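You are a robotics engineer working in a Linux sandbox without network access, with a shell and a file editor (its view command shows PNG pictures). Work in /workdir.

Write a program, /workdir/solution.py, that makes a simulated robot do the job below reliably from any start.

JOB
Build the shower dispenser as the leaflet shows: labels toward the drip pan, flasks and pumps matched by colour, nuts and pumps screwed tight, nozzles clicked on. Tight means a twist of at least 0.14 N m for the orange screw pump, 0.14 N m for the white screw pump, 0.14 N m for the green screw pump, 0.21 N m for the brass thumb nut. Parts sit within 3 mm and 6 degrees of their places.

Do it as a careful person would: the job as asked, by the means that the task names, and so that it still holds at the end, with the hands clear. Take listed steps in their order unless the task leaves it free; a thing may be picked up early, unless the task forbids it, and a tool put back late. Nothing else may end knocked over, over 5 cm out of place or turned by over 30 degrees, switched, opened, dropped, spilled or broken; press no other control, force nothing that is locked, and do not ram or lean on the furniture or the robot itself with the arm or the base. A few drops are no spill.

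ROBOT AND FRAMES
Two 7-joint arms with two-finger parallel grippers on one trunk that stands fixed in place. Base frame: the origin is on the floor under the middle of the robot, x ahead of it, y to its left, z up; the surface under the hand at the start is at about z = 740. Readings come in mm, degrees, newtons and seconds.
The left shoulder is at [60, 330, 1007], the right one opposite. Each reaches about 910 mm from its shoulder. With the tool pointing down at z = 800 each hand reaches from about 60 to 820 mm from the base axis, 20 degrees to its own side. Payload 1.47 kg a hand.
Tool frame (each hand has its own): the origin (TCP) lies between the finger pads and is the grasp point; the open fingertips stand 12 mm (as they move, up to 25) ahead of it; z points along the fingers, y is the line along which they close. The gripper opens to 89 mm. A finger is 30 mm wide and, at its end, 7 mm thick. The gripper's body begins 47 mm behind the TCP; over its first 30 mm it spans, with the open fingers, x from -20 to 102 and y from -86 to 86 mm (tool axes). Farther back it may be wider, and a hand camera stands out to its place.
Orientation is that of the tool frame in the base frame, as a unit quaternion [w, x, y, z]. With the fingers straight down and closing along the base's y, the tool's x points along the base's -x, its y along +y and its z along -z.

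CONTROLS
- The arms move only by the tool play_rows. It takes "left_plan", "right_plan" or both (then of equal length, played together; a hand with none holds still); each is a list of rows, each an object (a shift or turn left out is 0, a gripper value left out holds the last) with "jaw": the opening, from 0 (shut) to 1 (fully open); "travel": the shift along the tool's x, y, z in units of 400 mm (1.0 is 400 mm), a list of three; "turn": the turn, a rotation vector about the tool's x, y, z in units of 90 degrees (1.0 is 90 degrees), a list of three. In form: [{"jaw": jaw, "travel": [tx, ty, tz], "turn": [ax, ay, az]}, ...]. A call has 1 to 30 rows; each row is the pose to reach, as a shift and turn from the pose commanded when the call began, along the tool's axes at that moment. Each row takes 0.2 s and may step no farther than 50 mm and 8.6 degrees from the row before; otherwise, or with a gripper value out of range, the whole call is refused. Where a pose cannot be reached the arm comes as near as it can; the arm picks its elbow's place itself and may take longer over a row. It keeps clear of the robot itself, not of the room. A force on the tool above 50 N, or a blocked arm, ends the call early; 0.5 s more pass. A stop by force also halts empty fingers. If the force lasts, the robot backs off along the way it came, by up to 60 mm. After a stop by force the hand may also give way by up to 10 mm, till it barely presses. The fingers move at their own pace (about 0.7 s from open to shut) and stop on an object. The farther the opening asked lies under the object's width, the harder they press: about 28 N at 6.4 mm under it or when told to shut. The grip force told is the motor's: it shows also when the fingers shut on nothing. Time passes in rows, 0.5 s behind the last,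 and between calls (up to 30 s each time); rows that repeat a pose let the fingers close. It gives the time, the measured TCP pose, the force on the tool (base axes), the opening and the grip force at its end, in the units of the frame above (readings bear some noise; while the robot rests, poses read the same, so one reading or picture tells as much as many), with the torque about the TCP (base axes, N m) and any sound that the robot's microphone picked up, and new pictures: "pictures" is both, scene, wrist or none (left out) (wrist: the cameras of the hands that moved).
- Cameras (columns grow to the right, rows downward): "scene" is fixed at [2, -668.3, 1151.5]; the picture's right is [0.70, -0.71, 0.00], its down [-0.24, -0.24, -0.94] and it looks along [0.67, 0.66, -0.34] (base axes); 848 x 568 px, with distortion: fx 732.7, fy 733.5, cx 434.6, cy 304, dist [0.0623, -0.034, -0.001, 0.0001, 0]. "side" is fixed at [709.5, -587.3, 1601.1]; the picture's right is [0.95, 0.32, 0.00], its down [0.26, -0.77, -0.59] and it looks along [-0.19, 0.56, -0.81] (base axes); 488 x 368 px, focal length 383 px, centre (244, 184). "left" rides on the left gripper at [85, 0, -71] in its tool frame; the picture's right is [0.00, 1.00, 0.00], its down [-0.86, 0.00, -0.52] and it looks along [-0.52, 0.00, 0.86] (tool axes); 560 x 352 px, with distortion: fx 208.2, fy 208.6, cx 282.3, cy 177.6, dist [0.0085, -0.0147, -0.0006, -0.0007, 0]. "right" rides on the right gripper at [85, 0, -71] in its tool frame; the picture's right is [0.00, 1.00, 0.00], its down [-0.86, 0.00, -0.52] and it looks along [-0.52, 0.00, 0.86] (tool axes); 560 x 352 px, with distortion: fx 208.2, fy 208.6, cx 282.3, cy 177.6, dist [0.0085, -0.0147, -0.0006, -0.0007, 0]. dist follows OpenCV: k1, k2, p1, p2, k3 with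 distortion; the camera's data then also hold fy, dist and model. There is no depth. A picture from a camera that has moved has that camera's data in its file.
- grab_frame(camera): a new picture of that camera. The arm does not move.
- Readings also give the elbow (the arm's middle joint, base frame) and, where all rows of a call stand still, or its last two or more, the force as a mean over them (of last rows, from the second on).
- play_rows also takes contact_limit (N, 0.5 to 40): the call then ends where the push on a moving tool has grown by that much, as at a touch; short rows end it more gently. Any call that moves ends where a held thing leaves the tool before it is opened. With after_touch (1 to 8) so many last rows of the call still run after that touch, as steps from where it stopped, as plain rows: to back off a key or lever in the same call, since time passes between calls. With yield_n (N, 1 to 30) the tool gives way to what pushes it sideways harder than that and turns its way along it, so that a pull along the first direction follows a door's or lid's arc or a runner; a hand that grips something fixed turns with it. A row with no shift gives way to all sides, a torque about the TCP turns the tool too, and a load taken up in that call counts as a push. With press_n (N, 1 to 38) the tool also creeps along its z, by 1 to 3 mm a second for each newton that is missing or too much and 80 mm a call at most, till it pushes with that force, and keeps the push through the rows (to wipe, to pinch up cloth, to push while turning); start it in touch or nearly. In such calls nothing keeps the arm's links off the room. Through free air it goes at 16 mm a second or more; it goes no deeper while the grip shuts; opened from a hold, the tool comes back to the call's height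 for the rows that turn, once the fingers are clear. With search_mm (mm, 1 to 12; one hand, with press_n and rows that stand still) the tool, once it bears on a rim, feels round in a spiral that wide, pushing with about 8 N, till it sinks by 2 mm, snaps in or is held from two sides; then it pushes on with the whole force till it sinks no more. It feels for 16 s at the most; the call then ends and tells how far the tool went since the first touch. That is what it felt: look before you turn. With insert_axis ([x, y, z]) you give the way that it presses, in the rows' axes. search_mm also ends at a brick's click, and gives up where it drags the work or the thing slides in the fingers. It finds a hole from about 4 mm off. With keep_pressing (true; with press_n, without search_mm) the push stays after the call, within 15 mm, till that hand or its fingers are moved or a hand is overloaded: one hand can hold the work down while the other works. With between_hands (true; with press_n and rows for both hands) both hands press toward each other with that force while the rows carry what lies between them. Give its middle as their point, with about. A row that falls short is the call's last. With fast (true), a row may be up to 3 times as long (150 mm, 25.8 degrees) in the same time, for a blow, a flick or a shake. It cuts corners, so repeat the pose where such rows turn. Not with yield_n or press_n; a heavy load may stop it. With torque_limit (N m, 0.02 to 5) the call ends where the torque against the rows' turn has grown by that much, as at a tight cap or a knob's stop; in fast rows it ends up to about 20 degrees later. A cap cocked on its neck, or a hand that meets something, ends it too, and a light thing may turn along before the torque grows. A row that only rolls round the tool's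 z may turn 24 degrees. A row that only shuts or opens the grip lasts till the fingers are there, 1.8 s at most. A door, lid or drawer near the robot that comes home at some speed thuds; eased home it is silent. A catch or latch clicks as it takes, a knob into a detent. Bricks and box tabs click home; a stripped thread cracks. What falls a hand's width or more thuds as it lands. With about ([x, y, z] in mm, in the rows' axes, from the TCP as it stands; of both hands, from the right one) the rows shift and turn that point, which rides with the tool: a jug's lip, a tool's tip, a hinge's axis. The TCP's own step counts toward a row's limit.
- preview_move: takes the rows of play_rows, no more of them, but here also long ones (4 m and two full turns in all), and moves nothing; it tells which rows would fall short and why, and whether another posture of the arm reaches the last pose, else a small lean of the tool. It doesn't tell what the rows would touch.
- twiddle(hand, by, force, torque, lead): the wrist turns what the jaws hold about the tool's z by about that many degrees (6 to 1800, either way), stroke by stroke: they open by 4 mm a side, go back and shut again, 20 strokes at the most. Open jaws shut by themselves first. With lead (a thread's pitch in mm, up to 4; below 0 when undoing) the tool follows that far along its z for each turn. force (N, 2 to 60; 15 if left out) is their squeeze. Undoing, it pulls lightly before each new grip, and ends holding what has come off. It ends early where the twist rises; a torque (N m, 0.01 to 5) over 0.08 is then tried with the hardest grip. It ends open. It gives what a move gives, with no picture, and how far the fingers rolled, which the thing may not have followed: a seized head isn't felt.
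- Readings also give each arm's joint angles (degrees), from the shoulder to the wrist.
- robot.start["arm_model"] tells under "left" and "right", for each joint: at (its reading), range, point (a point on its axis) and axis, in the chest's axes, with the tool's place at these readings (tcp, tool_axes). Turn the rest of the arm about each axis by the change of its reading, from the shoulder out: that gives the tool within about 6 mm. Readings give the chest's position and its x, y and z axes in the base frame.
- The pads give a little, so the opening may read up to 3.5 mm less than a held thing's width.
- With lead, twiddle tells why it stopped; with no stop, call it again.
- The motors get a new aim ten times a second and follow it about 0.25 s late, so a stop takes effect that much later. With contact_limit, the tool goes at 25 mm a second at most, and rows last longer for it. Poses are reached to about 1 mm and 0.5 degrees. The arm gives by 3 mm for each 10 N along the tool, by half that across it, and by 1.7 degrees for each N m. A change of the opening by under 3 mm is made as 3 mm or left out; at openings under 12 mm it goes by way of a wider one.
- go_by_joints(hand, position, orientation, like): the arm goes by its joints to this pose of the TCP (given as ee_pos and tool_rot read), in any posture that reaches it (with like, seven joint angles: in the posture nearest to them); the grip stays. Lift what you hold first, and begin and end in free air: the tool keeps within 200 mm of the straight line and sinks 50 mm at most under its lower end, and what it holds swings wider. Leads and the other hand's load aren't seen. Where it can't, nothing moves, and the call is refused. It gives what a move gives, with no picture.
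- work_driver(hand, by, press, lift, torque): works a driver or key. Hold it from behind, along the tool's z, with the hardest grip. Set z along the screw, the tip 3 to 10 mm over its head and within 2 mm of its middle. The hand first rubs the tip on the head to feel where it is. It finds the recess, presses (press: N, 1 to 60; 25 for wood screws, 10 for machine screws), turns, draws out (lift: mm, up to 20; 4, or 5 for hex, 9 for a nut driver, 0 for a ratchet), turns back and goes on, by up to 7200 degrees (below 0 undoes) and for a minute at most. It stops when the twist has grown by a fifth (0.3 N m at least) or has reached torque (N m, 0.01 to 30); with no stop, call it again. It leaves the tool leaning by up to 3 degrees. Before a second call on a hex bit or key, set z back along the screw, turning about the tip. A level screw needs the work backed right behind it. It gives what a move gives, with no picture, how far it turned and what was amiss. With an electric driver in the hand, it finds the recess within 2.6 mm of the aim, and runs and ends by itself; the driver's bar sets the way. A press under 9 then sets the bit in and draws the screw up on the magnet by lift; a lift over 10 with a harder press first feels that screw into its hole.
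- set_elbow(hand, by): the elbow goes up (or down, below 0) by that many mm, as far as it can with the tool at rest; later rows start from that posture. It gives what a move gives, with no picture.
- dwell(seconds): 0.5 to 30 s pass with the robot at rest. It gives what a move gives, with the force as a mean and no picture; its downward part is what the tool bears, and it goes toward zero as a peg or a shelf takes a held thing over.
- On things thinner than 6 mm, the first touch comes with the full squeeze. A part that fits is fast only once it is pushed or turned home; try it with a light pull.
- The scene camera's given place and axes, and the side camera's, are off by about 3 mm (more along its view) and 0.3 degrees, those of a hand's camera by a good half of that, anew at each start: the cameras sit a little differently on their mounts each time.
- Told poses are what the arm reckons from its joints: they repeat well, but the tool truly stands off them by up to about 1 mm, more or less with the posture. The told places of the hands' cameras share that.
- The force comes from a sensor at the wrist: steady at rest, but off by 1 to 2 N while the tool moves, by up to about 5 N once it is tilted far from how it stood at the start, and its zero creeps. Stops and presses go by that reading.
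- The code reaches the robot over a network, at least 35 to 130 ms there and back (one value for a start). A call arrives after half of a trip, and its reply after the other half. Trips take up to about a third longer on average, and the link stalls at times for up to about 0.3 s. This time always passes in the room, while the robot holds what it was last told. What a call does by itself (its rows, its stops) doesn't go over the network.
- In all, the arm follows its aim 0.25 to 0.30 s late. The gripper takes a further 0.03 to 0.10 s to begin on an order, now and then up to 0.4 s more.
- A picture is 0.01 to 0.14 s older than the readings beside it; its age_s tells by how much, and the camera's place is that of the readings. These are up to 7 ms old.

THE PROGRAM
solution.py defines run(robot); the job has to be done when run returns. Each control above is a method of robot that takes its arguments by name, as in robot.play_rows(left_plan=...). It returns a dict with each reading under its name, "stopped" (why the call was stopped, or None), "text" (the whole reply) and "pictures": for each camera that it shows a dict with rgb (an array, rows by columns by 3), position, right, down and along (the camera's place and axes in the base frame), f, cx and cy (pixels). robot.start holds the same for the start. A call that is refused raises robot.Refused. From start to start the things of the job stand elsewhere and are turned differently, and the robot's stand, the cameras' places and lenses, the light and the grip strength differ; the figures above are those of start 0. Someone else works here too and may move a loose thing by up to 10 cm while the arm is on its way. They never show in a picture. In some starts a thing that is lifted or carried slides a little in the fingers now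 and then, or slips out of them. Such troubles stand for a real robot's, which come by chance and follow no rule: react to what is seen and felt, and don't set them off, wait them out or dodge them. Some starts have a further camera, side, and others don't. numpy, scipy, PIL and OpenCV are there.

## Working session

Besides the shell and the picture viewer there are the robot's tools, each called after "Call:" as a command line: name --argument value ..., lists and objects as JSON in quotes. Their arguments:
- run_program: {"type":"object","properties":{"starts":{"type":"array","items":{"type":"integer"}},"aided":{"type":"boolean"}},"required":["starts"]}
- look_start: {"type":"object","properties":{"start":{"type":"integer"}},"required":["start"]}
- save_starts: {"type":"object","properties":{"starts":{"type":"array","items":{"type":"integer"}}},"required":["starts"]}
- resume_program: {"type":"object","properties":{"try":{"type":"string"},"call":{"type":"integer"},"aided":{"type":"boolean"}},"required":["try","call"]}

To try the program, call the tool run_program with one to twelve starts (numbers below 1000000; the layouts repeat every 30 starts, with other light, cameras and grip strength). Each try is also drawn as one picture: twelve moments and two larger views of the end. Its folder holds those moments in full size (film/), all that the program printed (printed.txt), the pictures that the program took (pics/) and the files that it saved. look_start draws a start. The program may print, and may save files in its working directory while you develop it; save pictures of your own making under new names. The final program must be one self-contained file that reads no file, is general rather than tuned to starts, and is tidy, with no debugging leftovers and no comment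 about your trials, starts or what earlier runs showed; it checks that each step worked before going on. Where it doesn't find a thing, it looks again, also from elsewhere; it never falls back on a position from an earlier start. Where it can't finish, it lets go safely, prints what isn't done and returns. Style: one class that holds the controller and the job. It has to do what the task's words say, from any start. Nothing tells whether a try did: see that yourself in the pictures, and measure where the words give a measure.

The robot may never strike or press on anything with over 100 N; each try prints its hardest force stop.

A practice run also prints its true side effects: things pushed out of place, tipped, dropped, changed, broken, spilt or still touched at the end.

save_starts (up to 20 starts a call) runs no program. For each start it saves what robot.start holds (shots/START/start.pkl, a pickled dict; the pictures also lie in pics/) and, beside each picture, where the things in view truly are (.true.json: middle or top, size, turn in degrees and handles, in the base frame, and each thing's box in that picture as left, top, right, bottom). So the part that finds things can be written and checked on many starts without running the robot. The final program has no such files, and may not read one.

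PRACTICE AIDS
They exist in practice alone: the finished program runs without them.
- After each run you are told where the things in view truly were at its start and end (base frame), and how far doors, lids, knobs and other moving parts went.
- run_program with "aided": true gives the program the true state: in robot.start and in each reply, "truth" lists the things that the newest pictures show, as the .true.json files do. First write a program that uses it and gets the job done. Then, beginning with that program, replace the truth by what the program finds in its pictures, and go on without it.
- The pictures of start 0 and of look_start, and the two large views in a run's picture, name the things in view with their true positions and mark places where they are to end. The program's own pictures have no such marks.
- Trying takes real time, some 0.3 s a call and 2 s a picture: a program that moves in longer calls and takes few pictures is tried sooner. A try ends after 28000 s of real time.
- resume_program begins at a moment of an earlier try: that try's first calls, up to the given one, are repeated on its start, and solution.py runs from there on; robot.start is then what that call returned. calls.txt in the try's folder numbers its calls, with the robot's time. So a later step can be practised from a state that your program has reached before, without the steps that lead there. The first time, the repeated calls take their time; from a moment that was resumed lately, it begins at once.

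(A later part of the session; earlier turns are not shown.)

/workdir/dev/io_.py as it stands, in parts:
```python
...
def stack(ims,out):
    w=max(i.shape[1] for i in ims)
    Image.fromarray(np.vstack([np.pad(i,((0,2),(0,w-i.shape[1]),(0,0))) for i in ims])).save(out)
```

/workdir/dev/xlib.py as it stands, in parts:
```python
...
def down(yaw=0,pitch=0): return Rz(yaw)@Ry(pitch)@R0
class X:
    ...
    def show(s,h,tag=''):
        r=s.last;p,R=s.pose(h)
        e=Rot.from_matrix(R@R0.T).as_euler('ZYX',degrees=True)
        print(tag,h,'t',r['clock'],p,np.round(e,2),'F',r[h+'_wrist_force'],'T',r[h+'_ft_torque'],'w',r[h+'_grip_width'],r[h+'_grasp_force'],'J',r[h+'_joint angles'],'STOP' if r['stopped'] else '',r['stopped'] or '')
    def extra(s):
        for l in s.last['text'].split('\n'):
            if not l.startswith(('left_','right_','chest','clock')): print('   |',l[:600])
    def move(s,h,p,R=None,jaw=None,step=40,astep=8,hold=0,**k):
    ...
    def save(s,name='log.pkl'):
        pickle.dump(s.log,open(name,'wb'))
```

```bash
cd /workdir; cat > dev/geo.py <<'E'
"""dev only: joint fit of part dimensions, poses and camera mounts"""
from io_ import *
from scipy.spatial.transform import Rotation as Rot
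from scipy.optimize import least_squares
from scipy import ndimage
from types import SimpleNamespace as NS
COL=dict(table=(1,1,1),black=(.27,.29,.33),steel=(1.1,1.2,1.42),blue=(.3,.5,1.0),orange=(1.,.58,.25),green=(.33,.66,.5),white=(1.05,1.13,1.27),brass=(1.,.82,.25),wood=(.85,.68,.55),hole=(.3,.28,.26))
def box(x,y,z0,z1,dx,dy,c,r=0): return (0,x,y,(z0+z1)/2,dx/2,dy/2,(z1-z0)/2,*np.log(COL[c]),r)
def rod(x,y,z0,z1,d,c,r=0): return (1,x,y,(z0+z1)/2,d/2,d/2,(z1-z0)/2,*np.log(COL[c]),r)
def frame(x,y,z0,z1,dx,dy,t,c): return [box(x+s*(dx+t)/2,y,z0,z1,t,dy+2*t,c) for s in(-1,1)]+[box(x,y+s*(dy+t)/2,z0,z1,dx,t,c) for s in(-1,1)]
G=dict(ph=10,px=30,pitch=70,pin=45.5,pt=4,pz=24,fx=-33.5,fix=43.5,fiy=171.5,ft=3,fz=14,posty=125,postx=30,postd=8,dot=30,
 yh=26.5,ys=9.5,ypitch=70,yy=125,gz=16,gh=10,g1=28,g2=20,fw=6,fl=26,
 sh=107,nd=24,md=18,fr=3,cz0=0,cz=18,cd=32,bd=14,bz=26,sd=8,sz=36,tz=80,slh=9,sld=21,nzd=23,spw=8,spz0=10,spz1=17,spl=40.5,pw=2.5,nutd=28,nr=1.5,pr=1.,cr=1.5)
def shapes(g):
    g=NS(**g);S={}
    S['base']=[box(0,0,0,g.ph,125,280,'steel',1),*frame(g.fx,0,g.ph,g.fz,g.fix,g.fiy,g.ft,'black')]
    for y in(-1,0,1): S['base']+=frame(g.px,y*g.pitch,g.ph,g.pz,g.pin,g.pin,g.pt,'black')
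    S['base']+=[rod(g.px,g.pitch,g.ph,g.ph+.2,g.dot,'orange'),rod(g.px,-g.pitch,g.ph,g.ph+.2,g.dot,'green')]+[rod(g.postx,s*g.posty,g.ph,138,g.postd,'steel') for s in(-1,1)]
    S['yoke']=[box(0,0,0,6,38,272,'steel')]+[rod(0,y*g.ypitch,6,6.05,g.yh,'hole') for y in(-1,0,1)]+[rod(0,y*g.yy,6,6.05,g.ys,'hole') for y in(-1,1)]
    S['grid']=[box(0,0,g.gz-2,g.gz,33,161,'steel'),box(0,0,0,g.gz-2,28,150,'steel'),box(0,0,g.gz,30,g.fw,g.fl,'steel')]+[rod(0,s*(g.g1+k*g.g2),g.gz,g.gz+.05,g.gh,'hole') for s in(-1,1) for k in range(3)]
    S['pan']=[box(0,0,0,20,42,170,'blue',g.pr)]
    for c in('orange','white','green'):
        S[c]=[box(0,0,0,g.sh,44,44,c,g.fr),rod(0,0,g.sh,127,g.nd,c),rod(0,0,127,127.05,g.md,'hole')]
        S[c+'p']=[rod(0,0,g.tz,g.tz+g.cz,g.cd,c,g.cr),rod(0,0,g.tz+g.cz,g.tz+g.bz,g.bd,'black'),rod(0,0,g.tz+g.bz,g.tz+g.sz,g.sd,'white')]
    S['sleeve']=[rod(0,0,0,106,g.sld,'black')]
    S['nut']=[rod(0,0,0,20,g.nutd,'brass',g.nr)]
    S['nozzle']=[rod(0,0,0,18,g.nzd,'black'),box(-(g.spl+10)/2,0,g.spz0,g.spz1,g.spl-10,g.spw,'black')]
    S['rack']=[box(0,0,0,4,60,190,'wood'),box(0,0,72,80,44,190,'wood'),box(0,89,4,72,44,12,'wood'),box(0,-89,4,72,44,12,'wood')]
    return {k:np.array(v,float) for k,v in S.items()}
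def T(x,y,z,yaw=0):
    M=np.eye(4);M[:3,:3]=Rot.from_euler('z',yaw,degrees=True).as_matrix();M[:3,3]=x,y,z;return M
def twist(v):
    M=np.eye(4);M[:3,:3]=Rot.from_rotvec(v[3:],degrees=True).as_matrix();M[:3,3]=v[:3];return M
def ap(M,P): return P@M[:3,:3].T+M[:3,3]
MOUNT=np.eye(4);MOUNT[:3,:3]=np.array([[0,1,0],[-.8556,0,-.5176],[-.5176,0,.8556]]).T;MOUNT[:3,3]=85,0,-71
def cast(S,o,D):
    o=o-S[:,1:4];h=S[:,4:7];D=np.where(abs(D)<1e-9,1e-9,D)[:,None]
    a=(-h-o)/D;b=(h-o)/D;lo=np.minimum(a,b);hi=np.maximum(a,b)
    A=(D[...,:2]**2).sum(-1);B=(D[...,:2]*o[:,:2]).sum(-1);q=B*B-A*((o[:,:2]**2).sum(-1)-h[:,0]**2);s=np.sqrt(np.maximum(q,0));rd=S[:,0]>0
    t0=np.maximum(lo[...,2],np.where(rd,(-B-s)/A,lo[...,:2].max(-1)));t1=np.minimum(hi[...,2],np.where(rd,(-B+s)/A,hi[...,:2].min(-1)))
    t=np.where((t0<t1)&(t0>0),t0,np.inf);return t.min(1),t.argmin(1)
def pr(v,Q):
    x=Q[:,0]/Q[:,2];y=Q[:,1]/Q[:,2];k1,k2,p1,p2,k3=v['dist'];r=x*x+y*y;s=1+k1*r+k2*r*r
    return np.stack([v['f']*(x*s+2*p1*x*y+p2*(r+2*x*x))+v['cx'],v['fy']*(y*s+p1*(r+2*y*y)+2*p2*x*y)+v['cy']],-1)-.5
def edges(S,o,step=2.5):
    I,U,Tn=[],[],[]
    for i,s in enumerate(S):
        h=s[4:7]
        def line(ax,u):
            n=int(2*h[ax]/step)
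            if n<2: return
            P=np.tile(np.array(u,float),(n,1));P[:,ax]=(np.arange(n)+.5)/n*2-1;U.append(P);Tn.append(np.tile(np.eye(3)[ax],(n,1)));I.append(np.full(n,i))
        if s[0]:
            a=np.linspace(0,2*np.pi,max(12,int(6.28*h[0]/step)),endpoint=False)
            for z in((-1,1) if h[2]>.5 else (1,)): U.append(np.c_[np.cos(a),np.sin(a),a*0+z]);Tn.append(np.c_[-np.sin(a),np.cos(a),a*0]);I.append(np.full(len(a),i))
            d=o[:2]-s[1:3];r=np.hypot(*d)
            if r>h[0]*1.05:
                for sg in(-1,1): b=np.arctan2(d[1],d[0])+sg*np.arccos(h[0]/r);line(2,(np.cos(b),np.sin(b),0))
        else:
            for ax in range(3):
                for a in(-1,1):
                    for b in(-1,1): line(ax,np.insert([a,b],ax,0))
    return np.concatenate(I),np.vstack(U),np.vstack(Tn)
def grip(w):
    tip=12+55*np.sqrt(1-((w-18)/110)**2)-42.04
    S=[box(0,0,-150,-70,78,110,'steel')]
    for s in(-1,1): S+=[box(0,s*(w/2+6),tip-40,tip+2,35,17,'black'),box(0,s*(w/2+17),tip-72,tip-30,38,42,'black'),box(0,s*(w/4+30),-95,tip-50,38,w/2+36,'black')]
    return np.array(S)
W=np.array([[.2,.2,.2],[.7,0,-.7],[-.41,.82,-.41]])
def observe(v,cam,parts,k,SH,rng):
    kind,M=parts[k];S=SH[kind];Mi=np.linalg.inv(M);C=Mi@cam;o=C[:3,3];Ci=np.linalg.inv(C)
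    I,U,Tn=edges(S,o);P=S[I,1:4]+U*S[I,4:7];Q=ap(Ci,P)
    ok=(Q[:,2]>30)&(abs(Q[:,0])<1.3*Q[:,2])&(abs(Q[:,1])<.8*Q[:,2])&(np.linalg.norm(Q,axis=1)<300)
    I,U,Tn,P=I[ok],U[ok],Tn[ok],P[ok]
    if len(I)<5: return
    D=P-o;L=np.linalg.norm(D,axis=1);D/=L[:,None];N=np.cross(D,Tn);sn=np.linalg.norm(N,axis=1);N/=sn[:,None]+1e-9
    N*=np.sign((N*U*(1-abs(Tn))).sum(1)+1e-9)[:,None]
    res=[]
    for e in(-.0015,.0015,-.012,.012):
        R=D+e*N;best=np.full(len(R),np.inf);col=np.zeros((len(R),3));own=np.zeros(len(R),bool);gr=own.copy()
        for j,(kd,Mj) in enumerate(parts+[('grip',v['tool'])]):
            Sj=grip(v['w']) if kd=='grip' else SH[kd];X=np.linalg.inv(Mj)@M
            t,i=cast(Sj,ap(X,o),R@X[:3,:3].T);m=t<best;best[m]=t[m];col[m]=Sj[i[m],7:10];own[m]=(j==k)&(i[m]==I[m]);gr[m]=kd=='grip'
        res.append((best,col,own,gr))
    (t0,c0,o0,g0),(t1,c1,o1,g1),(_,c2,_,g2),(_,c3,_,g3)=res
    dc=(c1-c0)@W.T;con=np.linalg.norm(dc,axis=1)
    ok=(o0|o1)&(np.minimum(t0,t1)>L-3)&(con>.05)&~(g2|g3)&(sn>.3)&(abs(c2-c0).sum(1)<.01)&(abs(c3-c1).sum(1)<.01)
    I,U,Tn,N,dc,con=I[ok],U[ok],Tn[ok],N[ok],dc[ok],con[ok]
    if len(I)<5: return
    P=points(S,I,U,Tn,N);u=pr(v,ap(Ci,P));t=pr(v,ap(Ci,P+.1*Tn))-u;n=np.c_[-t[:,1],t[:,0]];n/=np.linalg.norm(n,axis=1)[:,None]
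    n*=np.sign(((pr(v,ap(Ci,P+.1*N))-u)*n).sum(1))[:,None]
    ss=np.arange(-rng-1,rng+1.01,.25);X=(u[:,None]+ss[None,:,None]*n[:,None]).astype('f4')
    A=cv2.remap(v['img'],X[...,0],X[...,1],cv2.INTER_CUBIC,borderMode=cv2.BORDER_REPLICATE)
    g=A[:,8:]-A[:,:-8];gl=(np.log(A[:,8:].clip(0)+8)-np.log(A[:,:-8].clip(0)+8))@W.T
    cs=(gl*dc[:,None]).sum(-1)/(np.linalg.norm(gl,axis=-1)*con[:,None]+1e-9)
    mag=np.linalg.norm(g,axis=-1);pk=np.zeros_like(mag,bool);pk[:,1:-1]=(mag[:,1:-1]>mag[:,:-2])&(mag[:,1:-1]>=mag[:,2:])
    sc=mag*cs.clip(0)*pk;j=sc.argmax(1).clip(1,mag.shape[1]-2);r=np.arange(len(j));a,b,c=mag[r,j-1],mag[r,j],mag[r,j+1]
    off=ss[4:-4][j]+.25*(.5*(a-c)/np.minimum(a-2*b+c,-1e-6)).clip(-.5,.5);ok=sc[r,j]>12
    return NS(I=I[ok],U=U[ok],Tn=Tn[ok],N=N[ok],n=n[ok],q=(u+off[:,None]*n)[ok],k=k,w=np.minimum(1,sc[r,j][ok]/50))
def points(S,I,U,Tn,N):
    rho=S[I,10:11]*((S[I,0:1]==0)|(Tn[:,2:3]==0));sil=(N*U*(1-abs(Tn))).min(1,keepdims=True)>-.05
    Ue=np.where(S[I,0:1]>0,U,U*(1-abs(Tn)))
    return S[I,1:4]+U*S[I,4:7]+rho*(N-Ue)*sil
E
cat > dev/geofit.py <<'E'
from geo import *
import pickle,sys
L=pickle.load(open('runs/004_start0/log.pkl','rb'));V=[]
for i,(n,k,r) in enumerate(L):
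    if n=='grab_frame' and k['camera']!='scene':
        h=k['camera'];v=dict(r['pictures'][h]);C=np.eye(4);C[:3,:3]=np.array([v['right'],v['down'],v['along']]).T;C[:3,3]=v['position']
        v['tool']=C@np.linalg.inv(MOUNT)
        if sys.argv[1]=='ee': v['tool'][:3,3]=L[i-1][2][h+'_ee_pos']
        v['w']=L[i-1][2][h+'_grip_width'];v['h']=int(h=='right');v['img']=cv2.GaussianBlur(v['rgb'].astype('f4'),(0,0),.6);V.append(v)
def nz(x,y,a): return (x+14.5*np.cos(np.radians(a)),y+14.5*np.sin(np.radians(a)),740,a)
P0=[('base',(600,-40,740,2)),('yoke',(715,0,756,0)),('grid',(446,26,740,-6)),('pan',(515,330,740,-1)),('orange',(756,351,740,25)),('white',(645,188,740,-11)),('green',(723,243,740,20)),('sleeve',(439,167,740,0)),('sleeve',(587,269,740,0)),('nut',(406,-128,740,0)),
('orangep',(670,-300,740,0)),('whitep',(670,-360,740,0)),('greenp',(670,-240,740,0)),('nozzle',nz(527,-219,-6)),('nozzle',nz(500,-290,-17)),('nozzle',nz(495,-385,-26)),('rack',(670,-300,740,0))]
gk=list(G);ng=len(gk);npp=len(P0);nv=len(V)
x=np.r_[[G[k] for k in gk],np.zeros(12),np.zeros(3*npp),np.zeros(3*nv)];x0=x.copy()
sig=np.r_[np.full(ng,3.),[2,2,2,.2,.2,.2]*2,[1,1,1]*npp,[.3]*3*nv]
def unpack(x):
    SH=shapes(dict(zip(gk,x[:ng])));m=[MOUNT@np.eye(4) for _ in range(2)];m=[T(*x[ng+6*h:ng+6*h+3])@MOUNT@twist(np.r_[0,0,0,x[ng+6*h+3:ng+6*h+6]]) for h in range(2)]
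    d=x[ng+12:ng+12+3*npp].reshape(-1,3);parts=[(k,T(p[0]+e[0],p[1]+e[1],p[2],p[3]+e[2])) for (k,p),e in zip(P0,d)]
    return SH,[T(*e)@v['tool']@m[v['h']] for v,e in zip(V,x[-3*nv:].reshape(-1,3))],parts
def res(x,O,sel=None):
    SH,cams,parts=unpack(x);ci=[np.linalg.inv(c) for c in cams]
    return np.concatenate([((pr(V[j],ap(ci[j]@parts[o.k][1],points(SH[parts[o.k][0]],o.I,o.U,o.Tn,o.N)))-o.q)*o.n).sum(1) for j,o in O])
for rng in(6,4,2.5,2,1.5):
    SH,cams,parts=unpack(x)
    O=[(j,o) for j,v in enumerate(V) for k in range(npp-1) if (o:=observe(v,cams[j],parts,k,SH,rng)) is not None and len(o.I)]
    r=res(x,O);J=np.zeros((len(r),len(x)));vi=np.concatenate([np.full(len(o.I),j) for j,o in O]);ki=np.concatenate([np.full(len(o.I),o.k) for j,o in O])
    for i in range(ng+12):
        y=x.copy();y[i]+=.01;J[:,i]=(res(y,O)-r)/.01
    for a in range(3):
        y=x.copy();y[ng+12+a:ng+12+3*npp:3]+=.01;J[np.arange(len(r)),ng+12+3*ki+a]=(res(y,O)-r)/.01
        y=x.copy();y[len(x)-3*nv+a::3]+=.01;J[np.arange(len(r)),len(x)-3*nv+3*vi+a]=(res(y,O)-r)/.01
    w0=np.concatenate([o.w for j,o in O]);d=np.zeros(len(x))
    for it in range(8):
        w=w0/(1+((r+J@d)/(rng/4))**2)
        d=-np.linalg.solve(J.T@(J*w[:,None])+np.diag(1/sig**2),J.T@(w*r)+(x-x0)/sig**2)
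    x+=d;r=res(x,O);print(rng,len(r),np.median(abs(r)))
print({k:round(float(a),2) for k,a in zip(gk,x)});print(x[ng:ng+12].round(2))
for (k,p),e,i in zip(P0,x[ng+12:ng+12+3*npp].reshape(-1,3),range(99)): print(k,e.round(2),np.median(abs(r[ki==i])).round(2) if (ki==i).any() else'',end='; ')
print('\nview sd',x[-3*nv:].reshape(-1,3).std(0))
ims=[]
SH,cams,parts=unpack(x)
for j in map(int,sys.argv[2:]):
    im=cv2.resize(V[j]['rgb'],None,fx=3,fy=3,interpolation=cv2.INTER_CUBIC)
    for jj,o in O:
        if jj==j:
            for u in pr(V[j],ap(np.linalg.inv(cams[j])@parts[o.k][1],points(SH[parts[o.k][0]],o.I,o.U,o.Tn,o.N))): cv2.circle(im,tuple(np.round(u*3+1).astype(int)),1,(255,0,255),-1)
    ims.append(im[:800])
if ims: stack(ims,'v/a.png')
E
time python3 dev/geofit.py ee | tail -5; python3 dev/geofit.py cam 4 17
```

```text
1.5 19210 0.15817989132039764
{'ph': 11.99, 'px': 27.77, 'pitch': 68.08, 'pin': 46.02, 'pt': 3.38, 'pz': 25.38, 'fx': -34.3, 'fix': 44.0, 'fiy': 172.09, 'ft': 2.59, 'fz': 17.03, 'posty': 122.01, 'postx': 27.86, 'postd': 8.33, 'dot': 29.38, 'yh': 26.06, 'ys': 8.66, 'ypitch': 68.06, 'yy': 122.0, 'gz': 14.65, 'gh': 9.19, 'g1': 28.13, 'g2': 20.01, 'fw': 5.48, 'fl': 26.0, 'sh': 105.22, 'nd': 23.39, 'md': 17.32, 'fr': 4.72, 'cz0': 0.0, 'cz': 17.94, 'cd': 32.45, 'bd': 14.63, 'bz': 24.51, 'sd': 7.95, 'sz': 34.45, 'tz': 81.29, 'slh': 9.0, 'sld': 22.29, 'nzd': 22.17, 'spw': 7.48, 'spz0': 12.83, 'spz1': 16.42, 'spl': 39.75, 'pw': 2.5, 'nutd': 28.06, 'nr': 1.08, 'pr': 3.55, 'cr': 2.8}
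[-2.57 -1.08  2.37 -0.1   0.03  0.31 -1.12 -1.97 -0.57  0.17 -0.13  0.16]
base [1.32 0.06 0.06] 0.14; yoke [ 0.01 -0.05 -0.04] 0.17; grid [ 0.23  0.47 -0.07] 0.18; pan [-0.08  0.26 -0.19] 0.22; orange [-0.41  0.63  0.19] 0.27; white [-0.17 -0.1  -0.52] 0.36; green [0.08 0.58 0.43] 0.25; sleeve [ 0.28 -0.06 -0.  ] 0.15; sleeve [-0.5  0.5  0. ] 0.2; nut [-0.43  0.4  -0.  ] 0.22; orangep [-0.08 -0.07  0.  ] 0.19; whitep [-0.06 -0.08 -0.  ] 0.15; greenp [-0.1  -0.13  0.  ] 0.19; nozzle [-0.62 -0.12 -0.28] 0.22; nozzle [0.17 0.1  0.39] 0.18; nozzle [-0.44  0.28  0.25] 0.32; rack [0. 0. 0.] ; 
view sd [0.11487699 0.17621959 0.15094747]
6 21178 0.2434308556695419
4 20900 0.19817522229836954
2.5 20439 0.18085965266303092
2 19891 0.16736878829572335
1.5 19218 0.15874925106897508
{'ph': 11.99, 'px': 27.77, 'pitch': 68.09, 'pin': 46.01, 'pt': 3.39, 'pz': 25.34, 'fx': -34.3, 'fix': 43.99, 'fiy': 172.08, 'ft': 2.6, 'fz': 16.99, 'posty': 121.97, 'postx': 27.81, 'postd': 8.34, 'dot': 29.39, 'yh': 26.07, 'ys': 8.68, 'ypitch': 68.07, 'yy': 122.04, 'gz': 14.65, 'gh': 9.18, 'g1': 28.12, 'g2': 20.01, 'fw': 5.52, 'fl': 26.0, 'sh': 105.32, 'nd': 23.47, 'md': 17.35, 'fr': 4.72, 'cz0': 0.0, 'cz': 17.89, 'cd': 32.49, 'bd': 14.64, 'bz': 24.48, 'sd': 7.94, 'sz': 34.41, 'tz': 81.25, 'slh': 9.0, 'sld': 22.34, 'nzd': 22.15, 'spw': 7.41, 'spz0': 12.87, 'spz1': 16.56, 'spl': 39.72, 'pw': 2.5, 'nutd': 28.0, 'nr': 1.04, 'pr': 3.6, 'cr': 2.83}
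[-2.56 -0.78  2.75 -0.1   0.02  0.33 -1.34 -1.71 -0.96  0.18 -0.15  0.19]
base [1.5  0.07 0.03] 0.14; yoke [ 0.22 -0.1  -0.07] 0.17; grid [ 0.43  0.52 -0.09] 0.18; pan [ 0.23  0.2  -0.22] 0.24; orange [-0.06  0.62  0.2 ] 0.27; white [ 0.11 -0.01 -0.57] 0.36; green [0.39 0.63 0.44] 0.25; sleeve [ 0.53 -0.04  0.  ] 0.15; sleeve [-0.21  0.51 -0.  ] 0.21; nut [-0.29  0.52 -0.  ] 0.2; orangep [-0.11 -0.09  0.  ] 0.19; whitep [-0.14 -0.12 -0.  ] 0.14; greenp [-0.07 -0.17  0.  ] 0.18; nozzle [-0.57 -0.03 -0.26] 0.23; nozzle [0.17 0.24 0.28] 0.19; nozzle [-0.5   0.51  0.13] 0.31; rack [0. 0. 0.] ; 
view sd [0.20472987 0.20129235 0.13454526]
real	0m24.422s
user	0m25.381s
sys	0m0.796s
```

View /workdir/v/a.png

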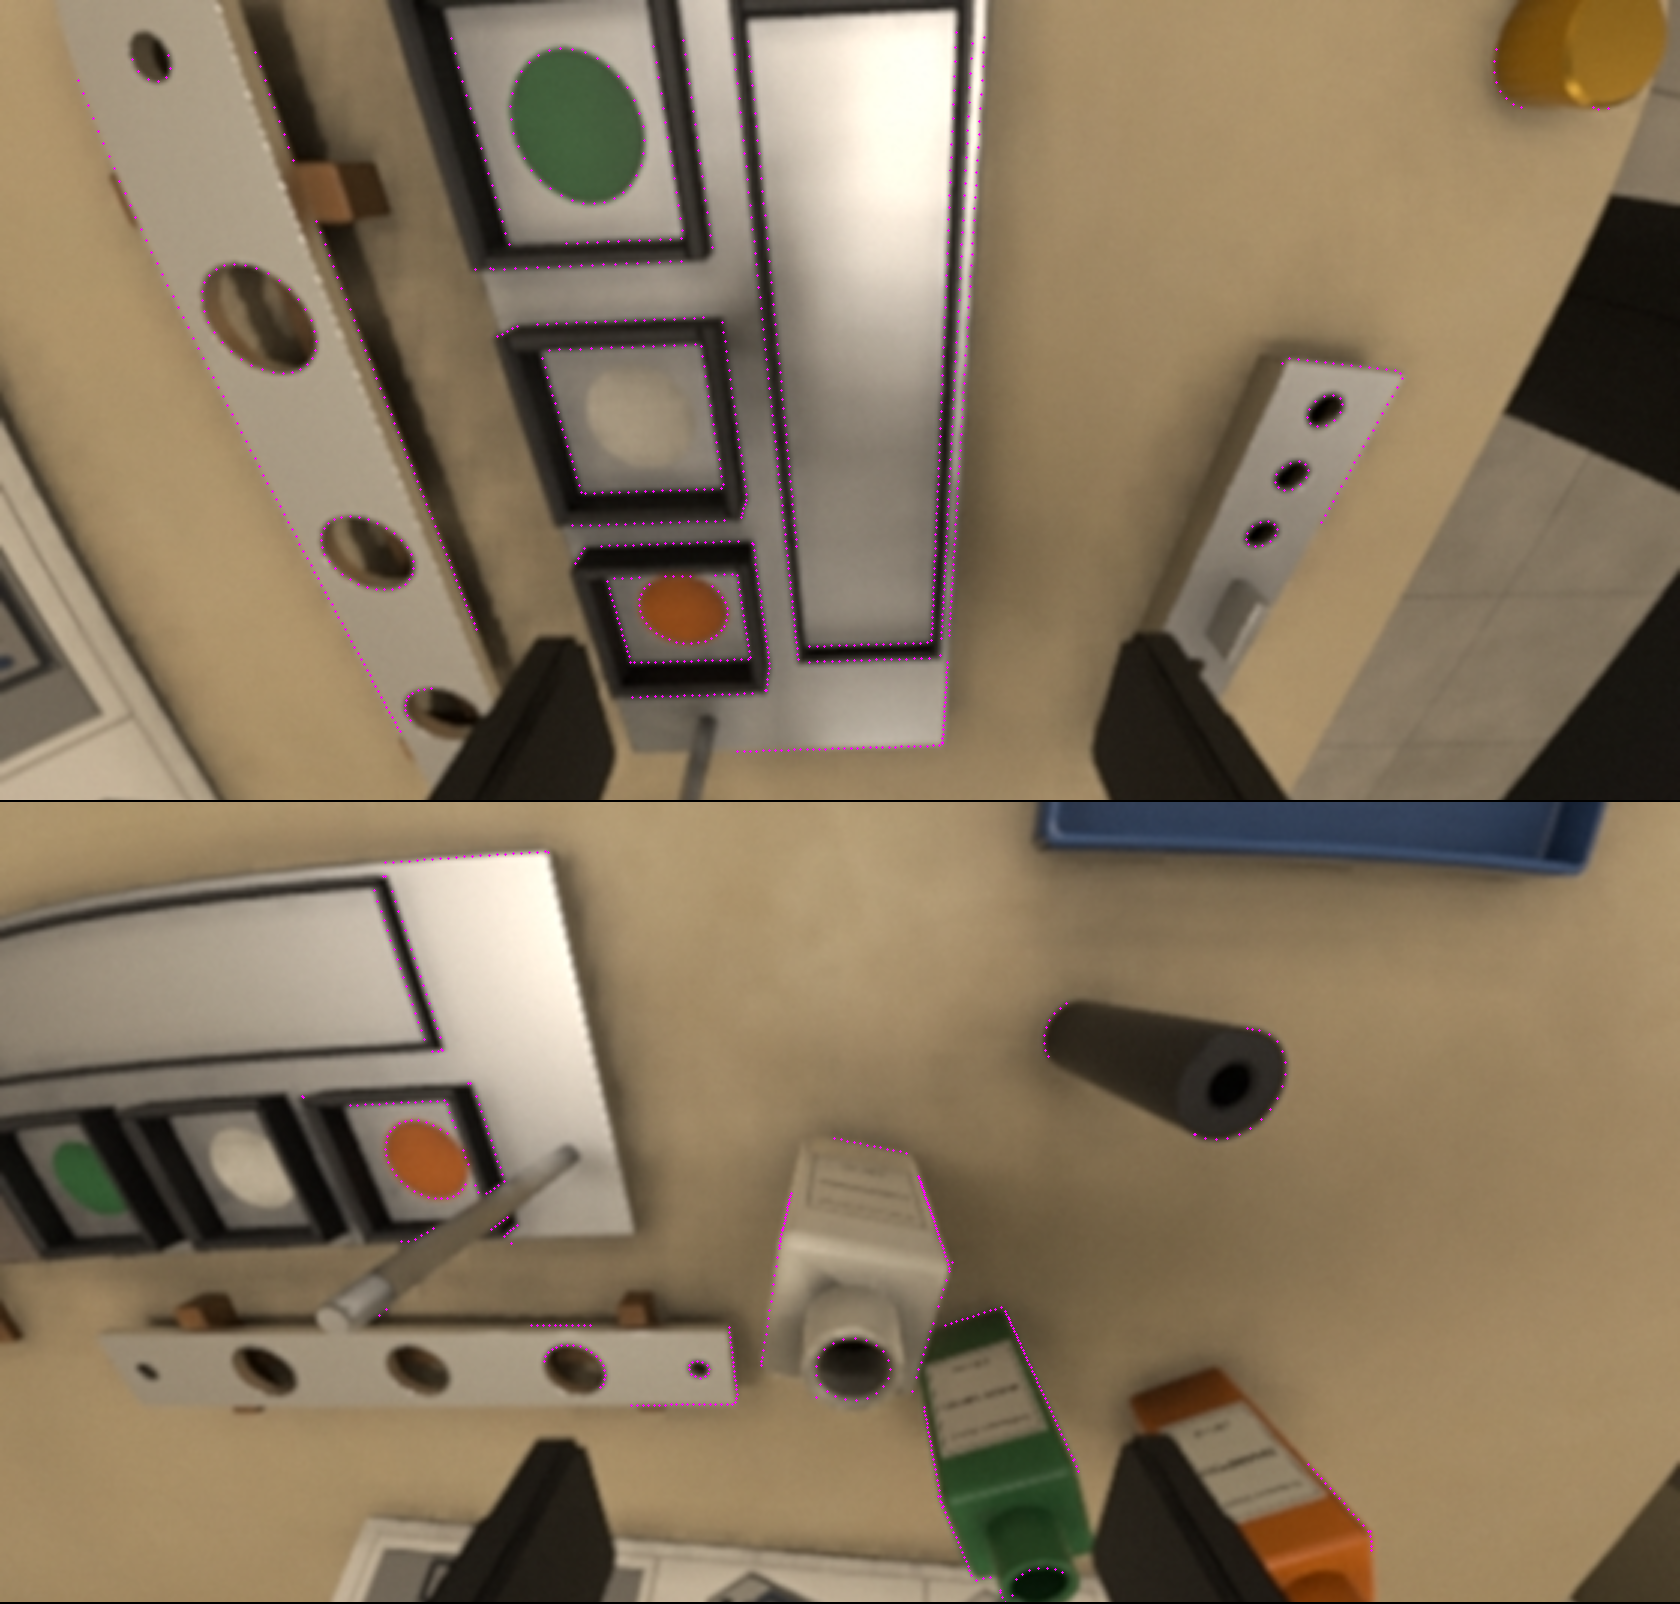

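```bash
cd /workdir; head -13 runs/004_start0/printed.txt | sed 's/F \[.*J/J/' ; cat > dev/x3.py <<'E'
def run(robot):
    x=X(robot)
    def look(h,p,R,**k):
        x.move(h,p,R,hold=2,pictures='wrist',**k)
        if x.last['stopped'] or 'reach' in x.last['text']: x.show(h);x.extra()
    x.move('right',[400,-420,1030],down(-10))
    for h,s in(('left',1),('right',-1)):
        look(h,[470,s*290,1000],down(s*15))
        look(h,[620,s*290,1000],down(s*15))
        look(h,[590,s*280,980],down(s*90))
        look(h,[570,s*40,950],down(s*90))
        look(h,[540,s*20,940],down(s*180))
        x.move(h,[560,s*10,940],down(s*90))
        look(h,[580,s*10,940],down(0))
        x.move(h,[400,s*420,1030],down(s*30))
    x.save()
E
cat dev/xlib.py dev/x3.py > solution.py
```

```text
a left t 2.8 [520.1 200.6 959.3] [20.04  0.    0.  ] J [25.8, 2.1, -10.2, 115.8, 0.4, 62.2, -144.6]  
dwell left t 3.9 [519.3 200.5 960.3] [19.92 -0.11 -0.02] J [25.9, 1.8, -10.2, 116.0, 0.3, 62.0, -144.6]  
dwell left t 4.9 [519.3 200.5 960.3] [19.92 -0.11 -0.02] J [25.9, 1.8, -10.2, 116.0, 0.3, 62.0, -144.6]  
dwell left t 6.0 [519.3 200.5 960.3] [19.92 -0.11 -0.02] J [25.9, 1.8, -10.2, 116.0, 0.3, 62.0, -144.6]  
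corr left t 6.8 [520.  199.6 960.2] [19.92 -0.11 -0.02] J [25.9, 2.0, -10.2, 115.8, 0.4, 62.1, -144.5]  
corr left t 7.7 [520.  199.6 960.2] [19.92 -0.11 -0.02] J [25.9, 2.0, -10.2, 115.9, 0.3, 62.1, -144.5]  
corr left t 8.5 [521.1 200.6 959.2] [20.51  0.54  0.21] J [25.7, 2.6, -10.3, 115.1, 0.7, 62.8, -144.4]  
step0.3 left t 9.4 [519.9 199.8 960.4] [19.92 -0.11 -0.02] J [25.9, 2.0, -10.1, 115.9, 0.3, 62.1, -144.5]  
step0.6 left t 10.2 [520.  199.9 960.4] [19.92 -0.09 -0.13] J [25.9, 2.0, -10.2, 115.9, 0.4, 62.1, -144.5]  
step0.9 left t 11.1 [520.7 200.6 959.1] [20.04 -0.09 -0.13] J [25.8, 2.1, -10.2, 115.8, 0.4, 61.9, -144.6]  
step1.2 left t 12.0 [521.4 199.6 960.2] [19.92 -0.09 -0.13] J [25.8, 2.2, -10.2, 115.5, 0.4, 62.1, -144.6]  
step0.9 left t 12.8 [521.5 199.5 960.3] [19.92  0.05  0.36] J [25.9, 2.6, -10.1, 115.1, 0.2, 62.7, -144.4]  
step0.6 left t 13.6 [519.9 201.  960.2] [19.92 -0.09 -0.13] J [25.7, 1.9, -10.2, 115.9, 0.3, 62.0, -144.6]  
```

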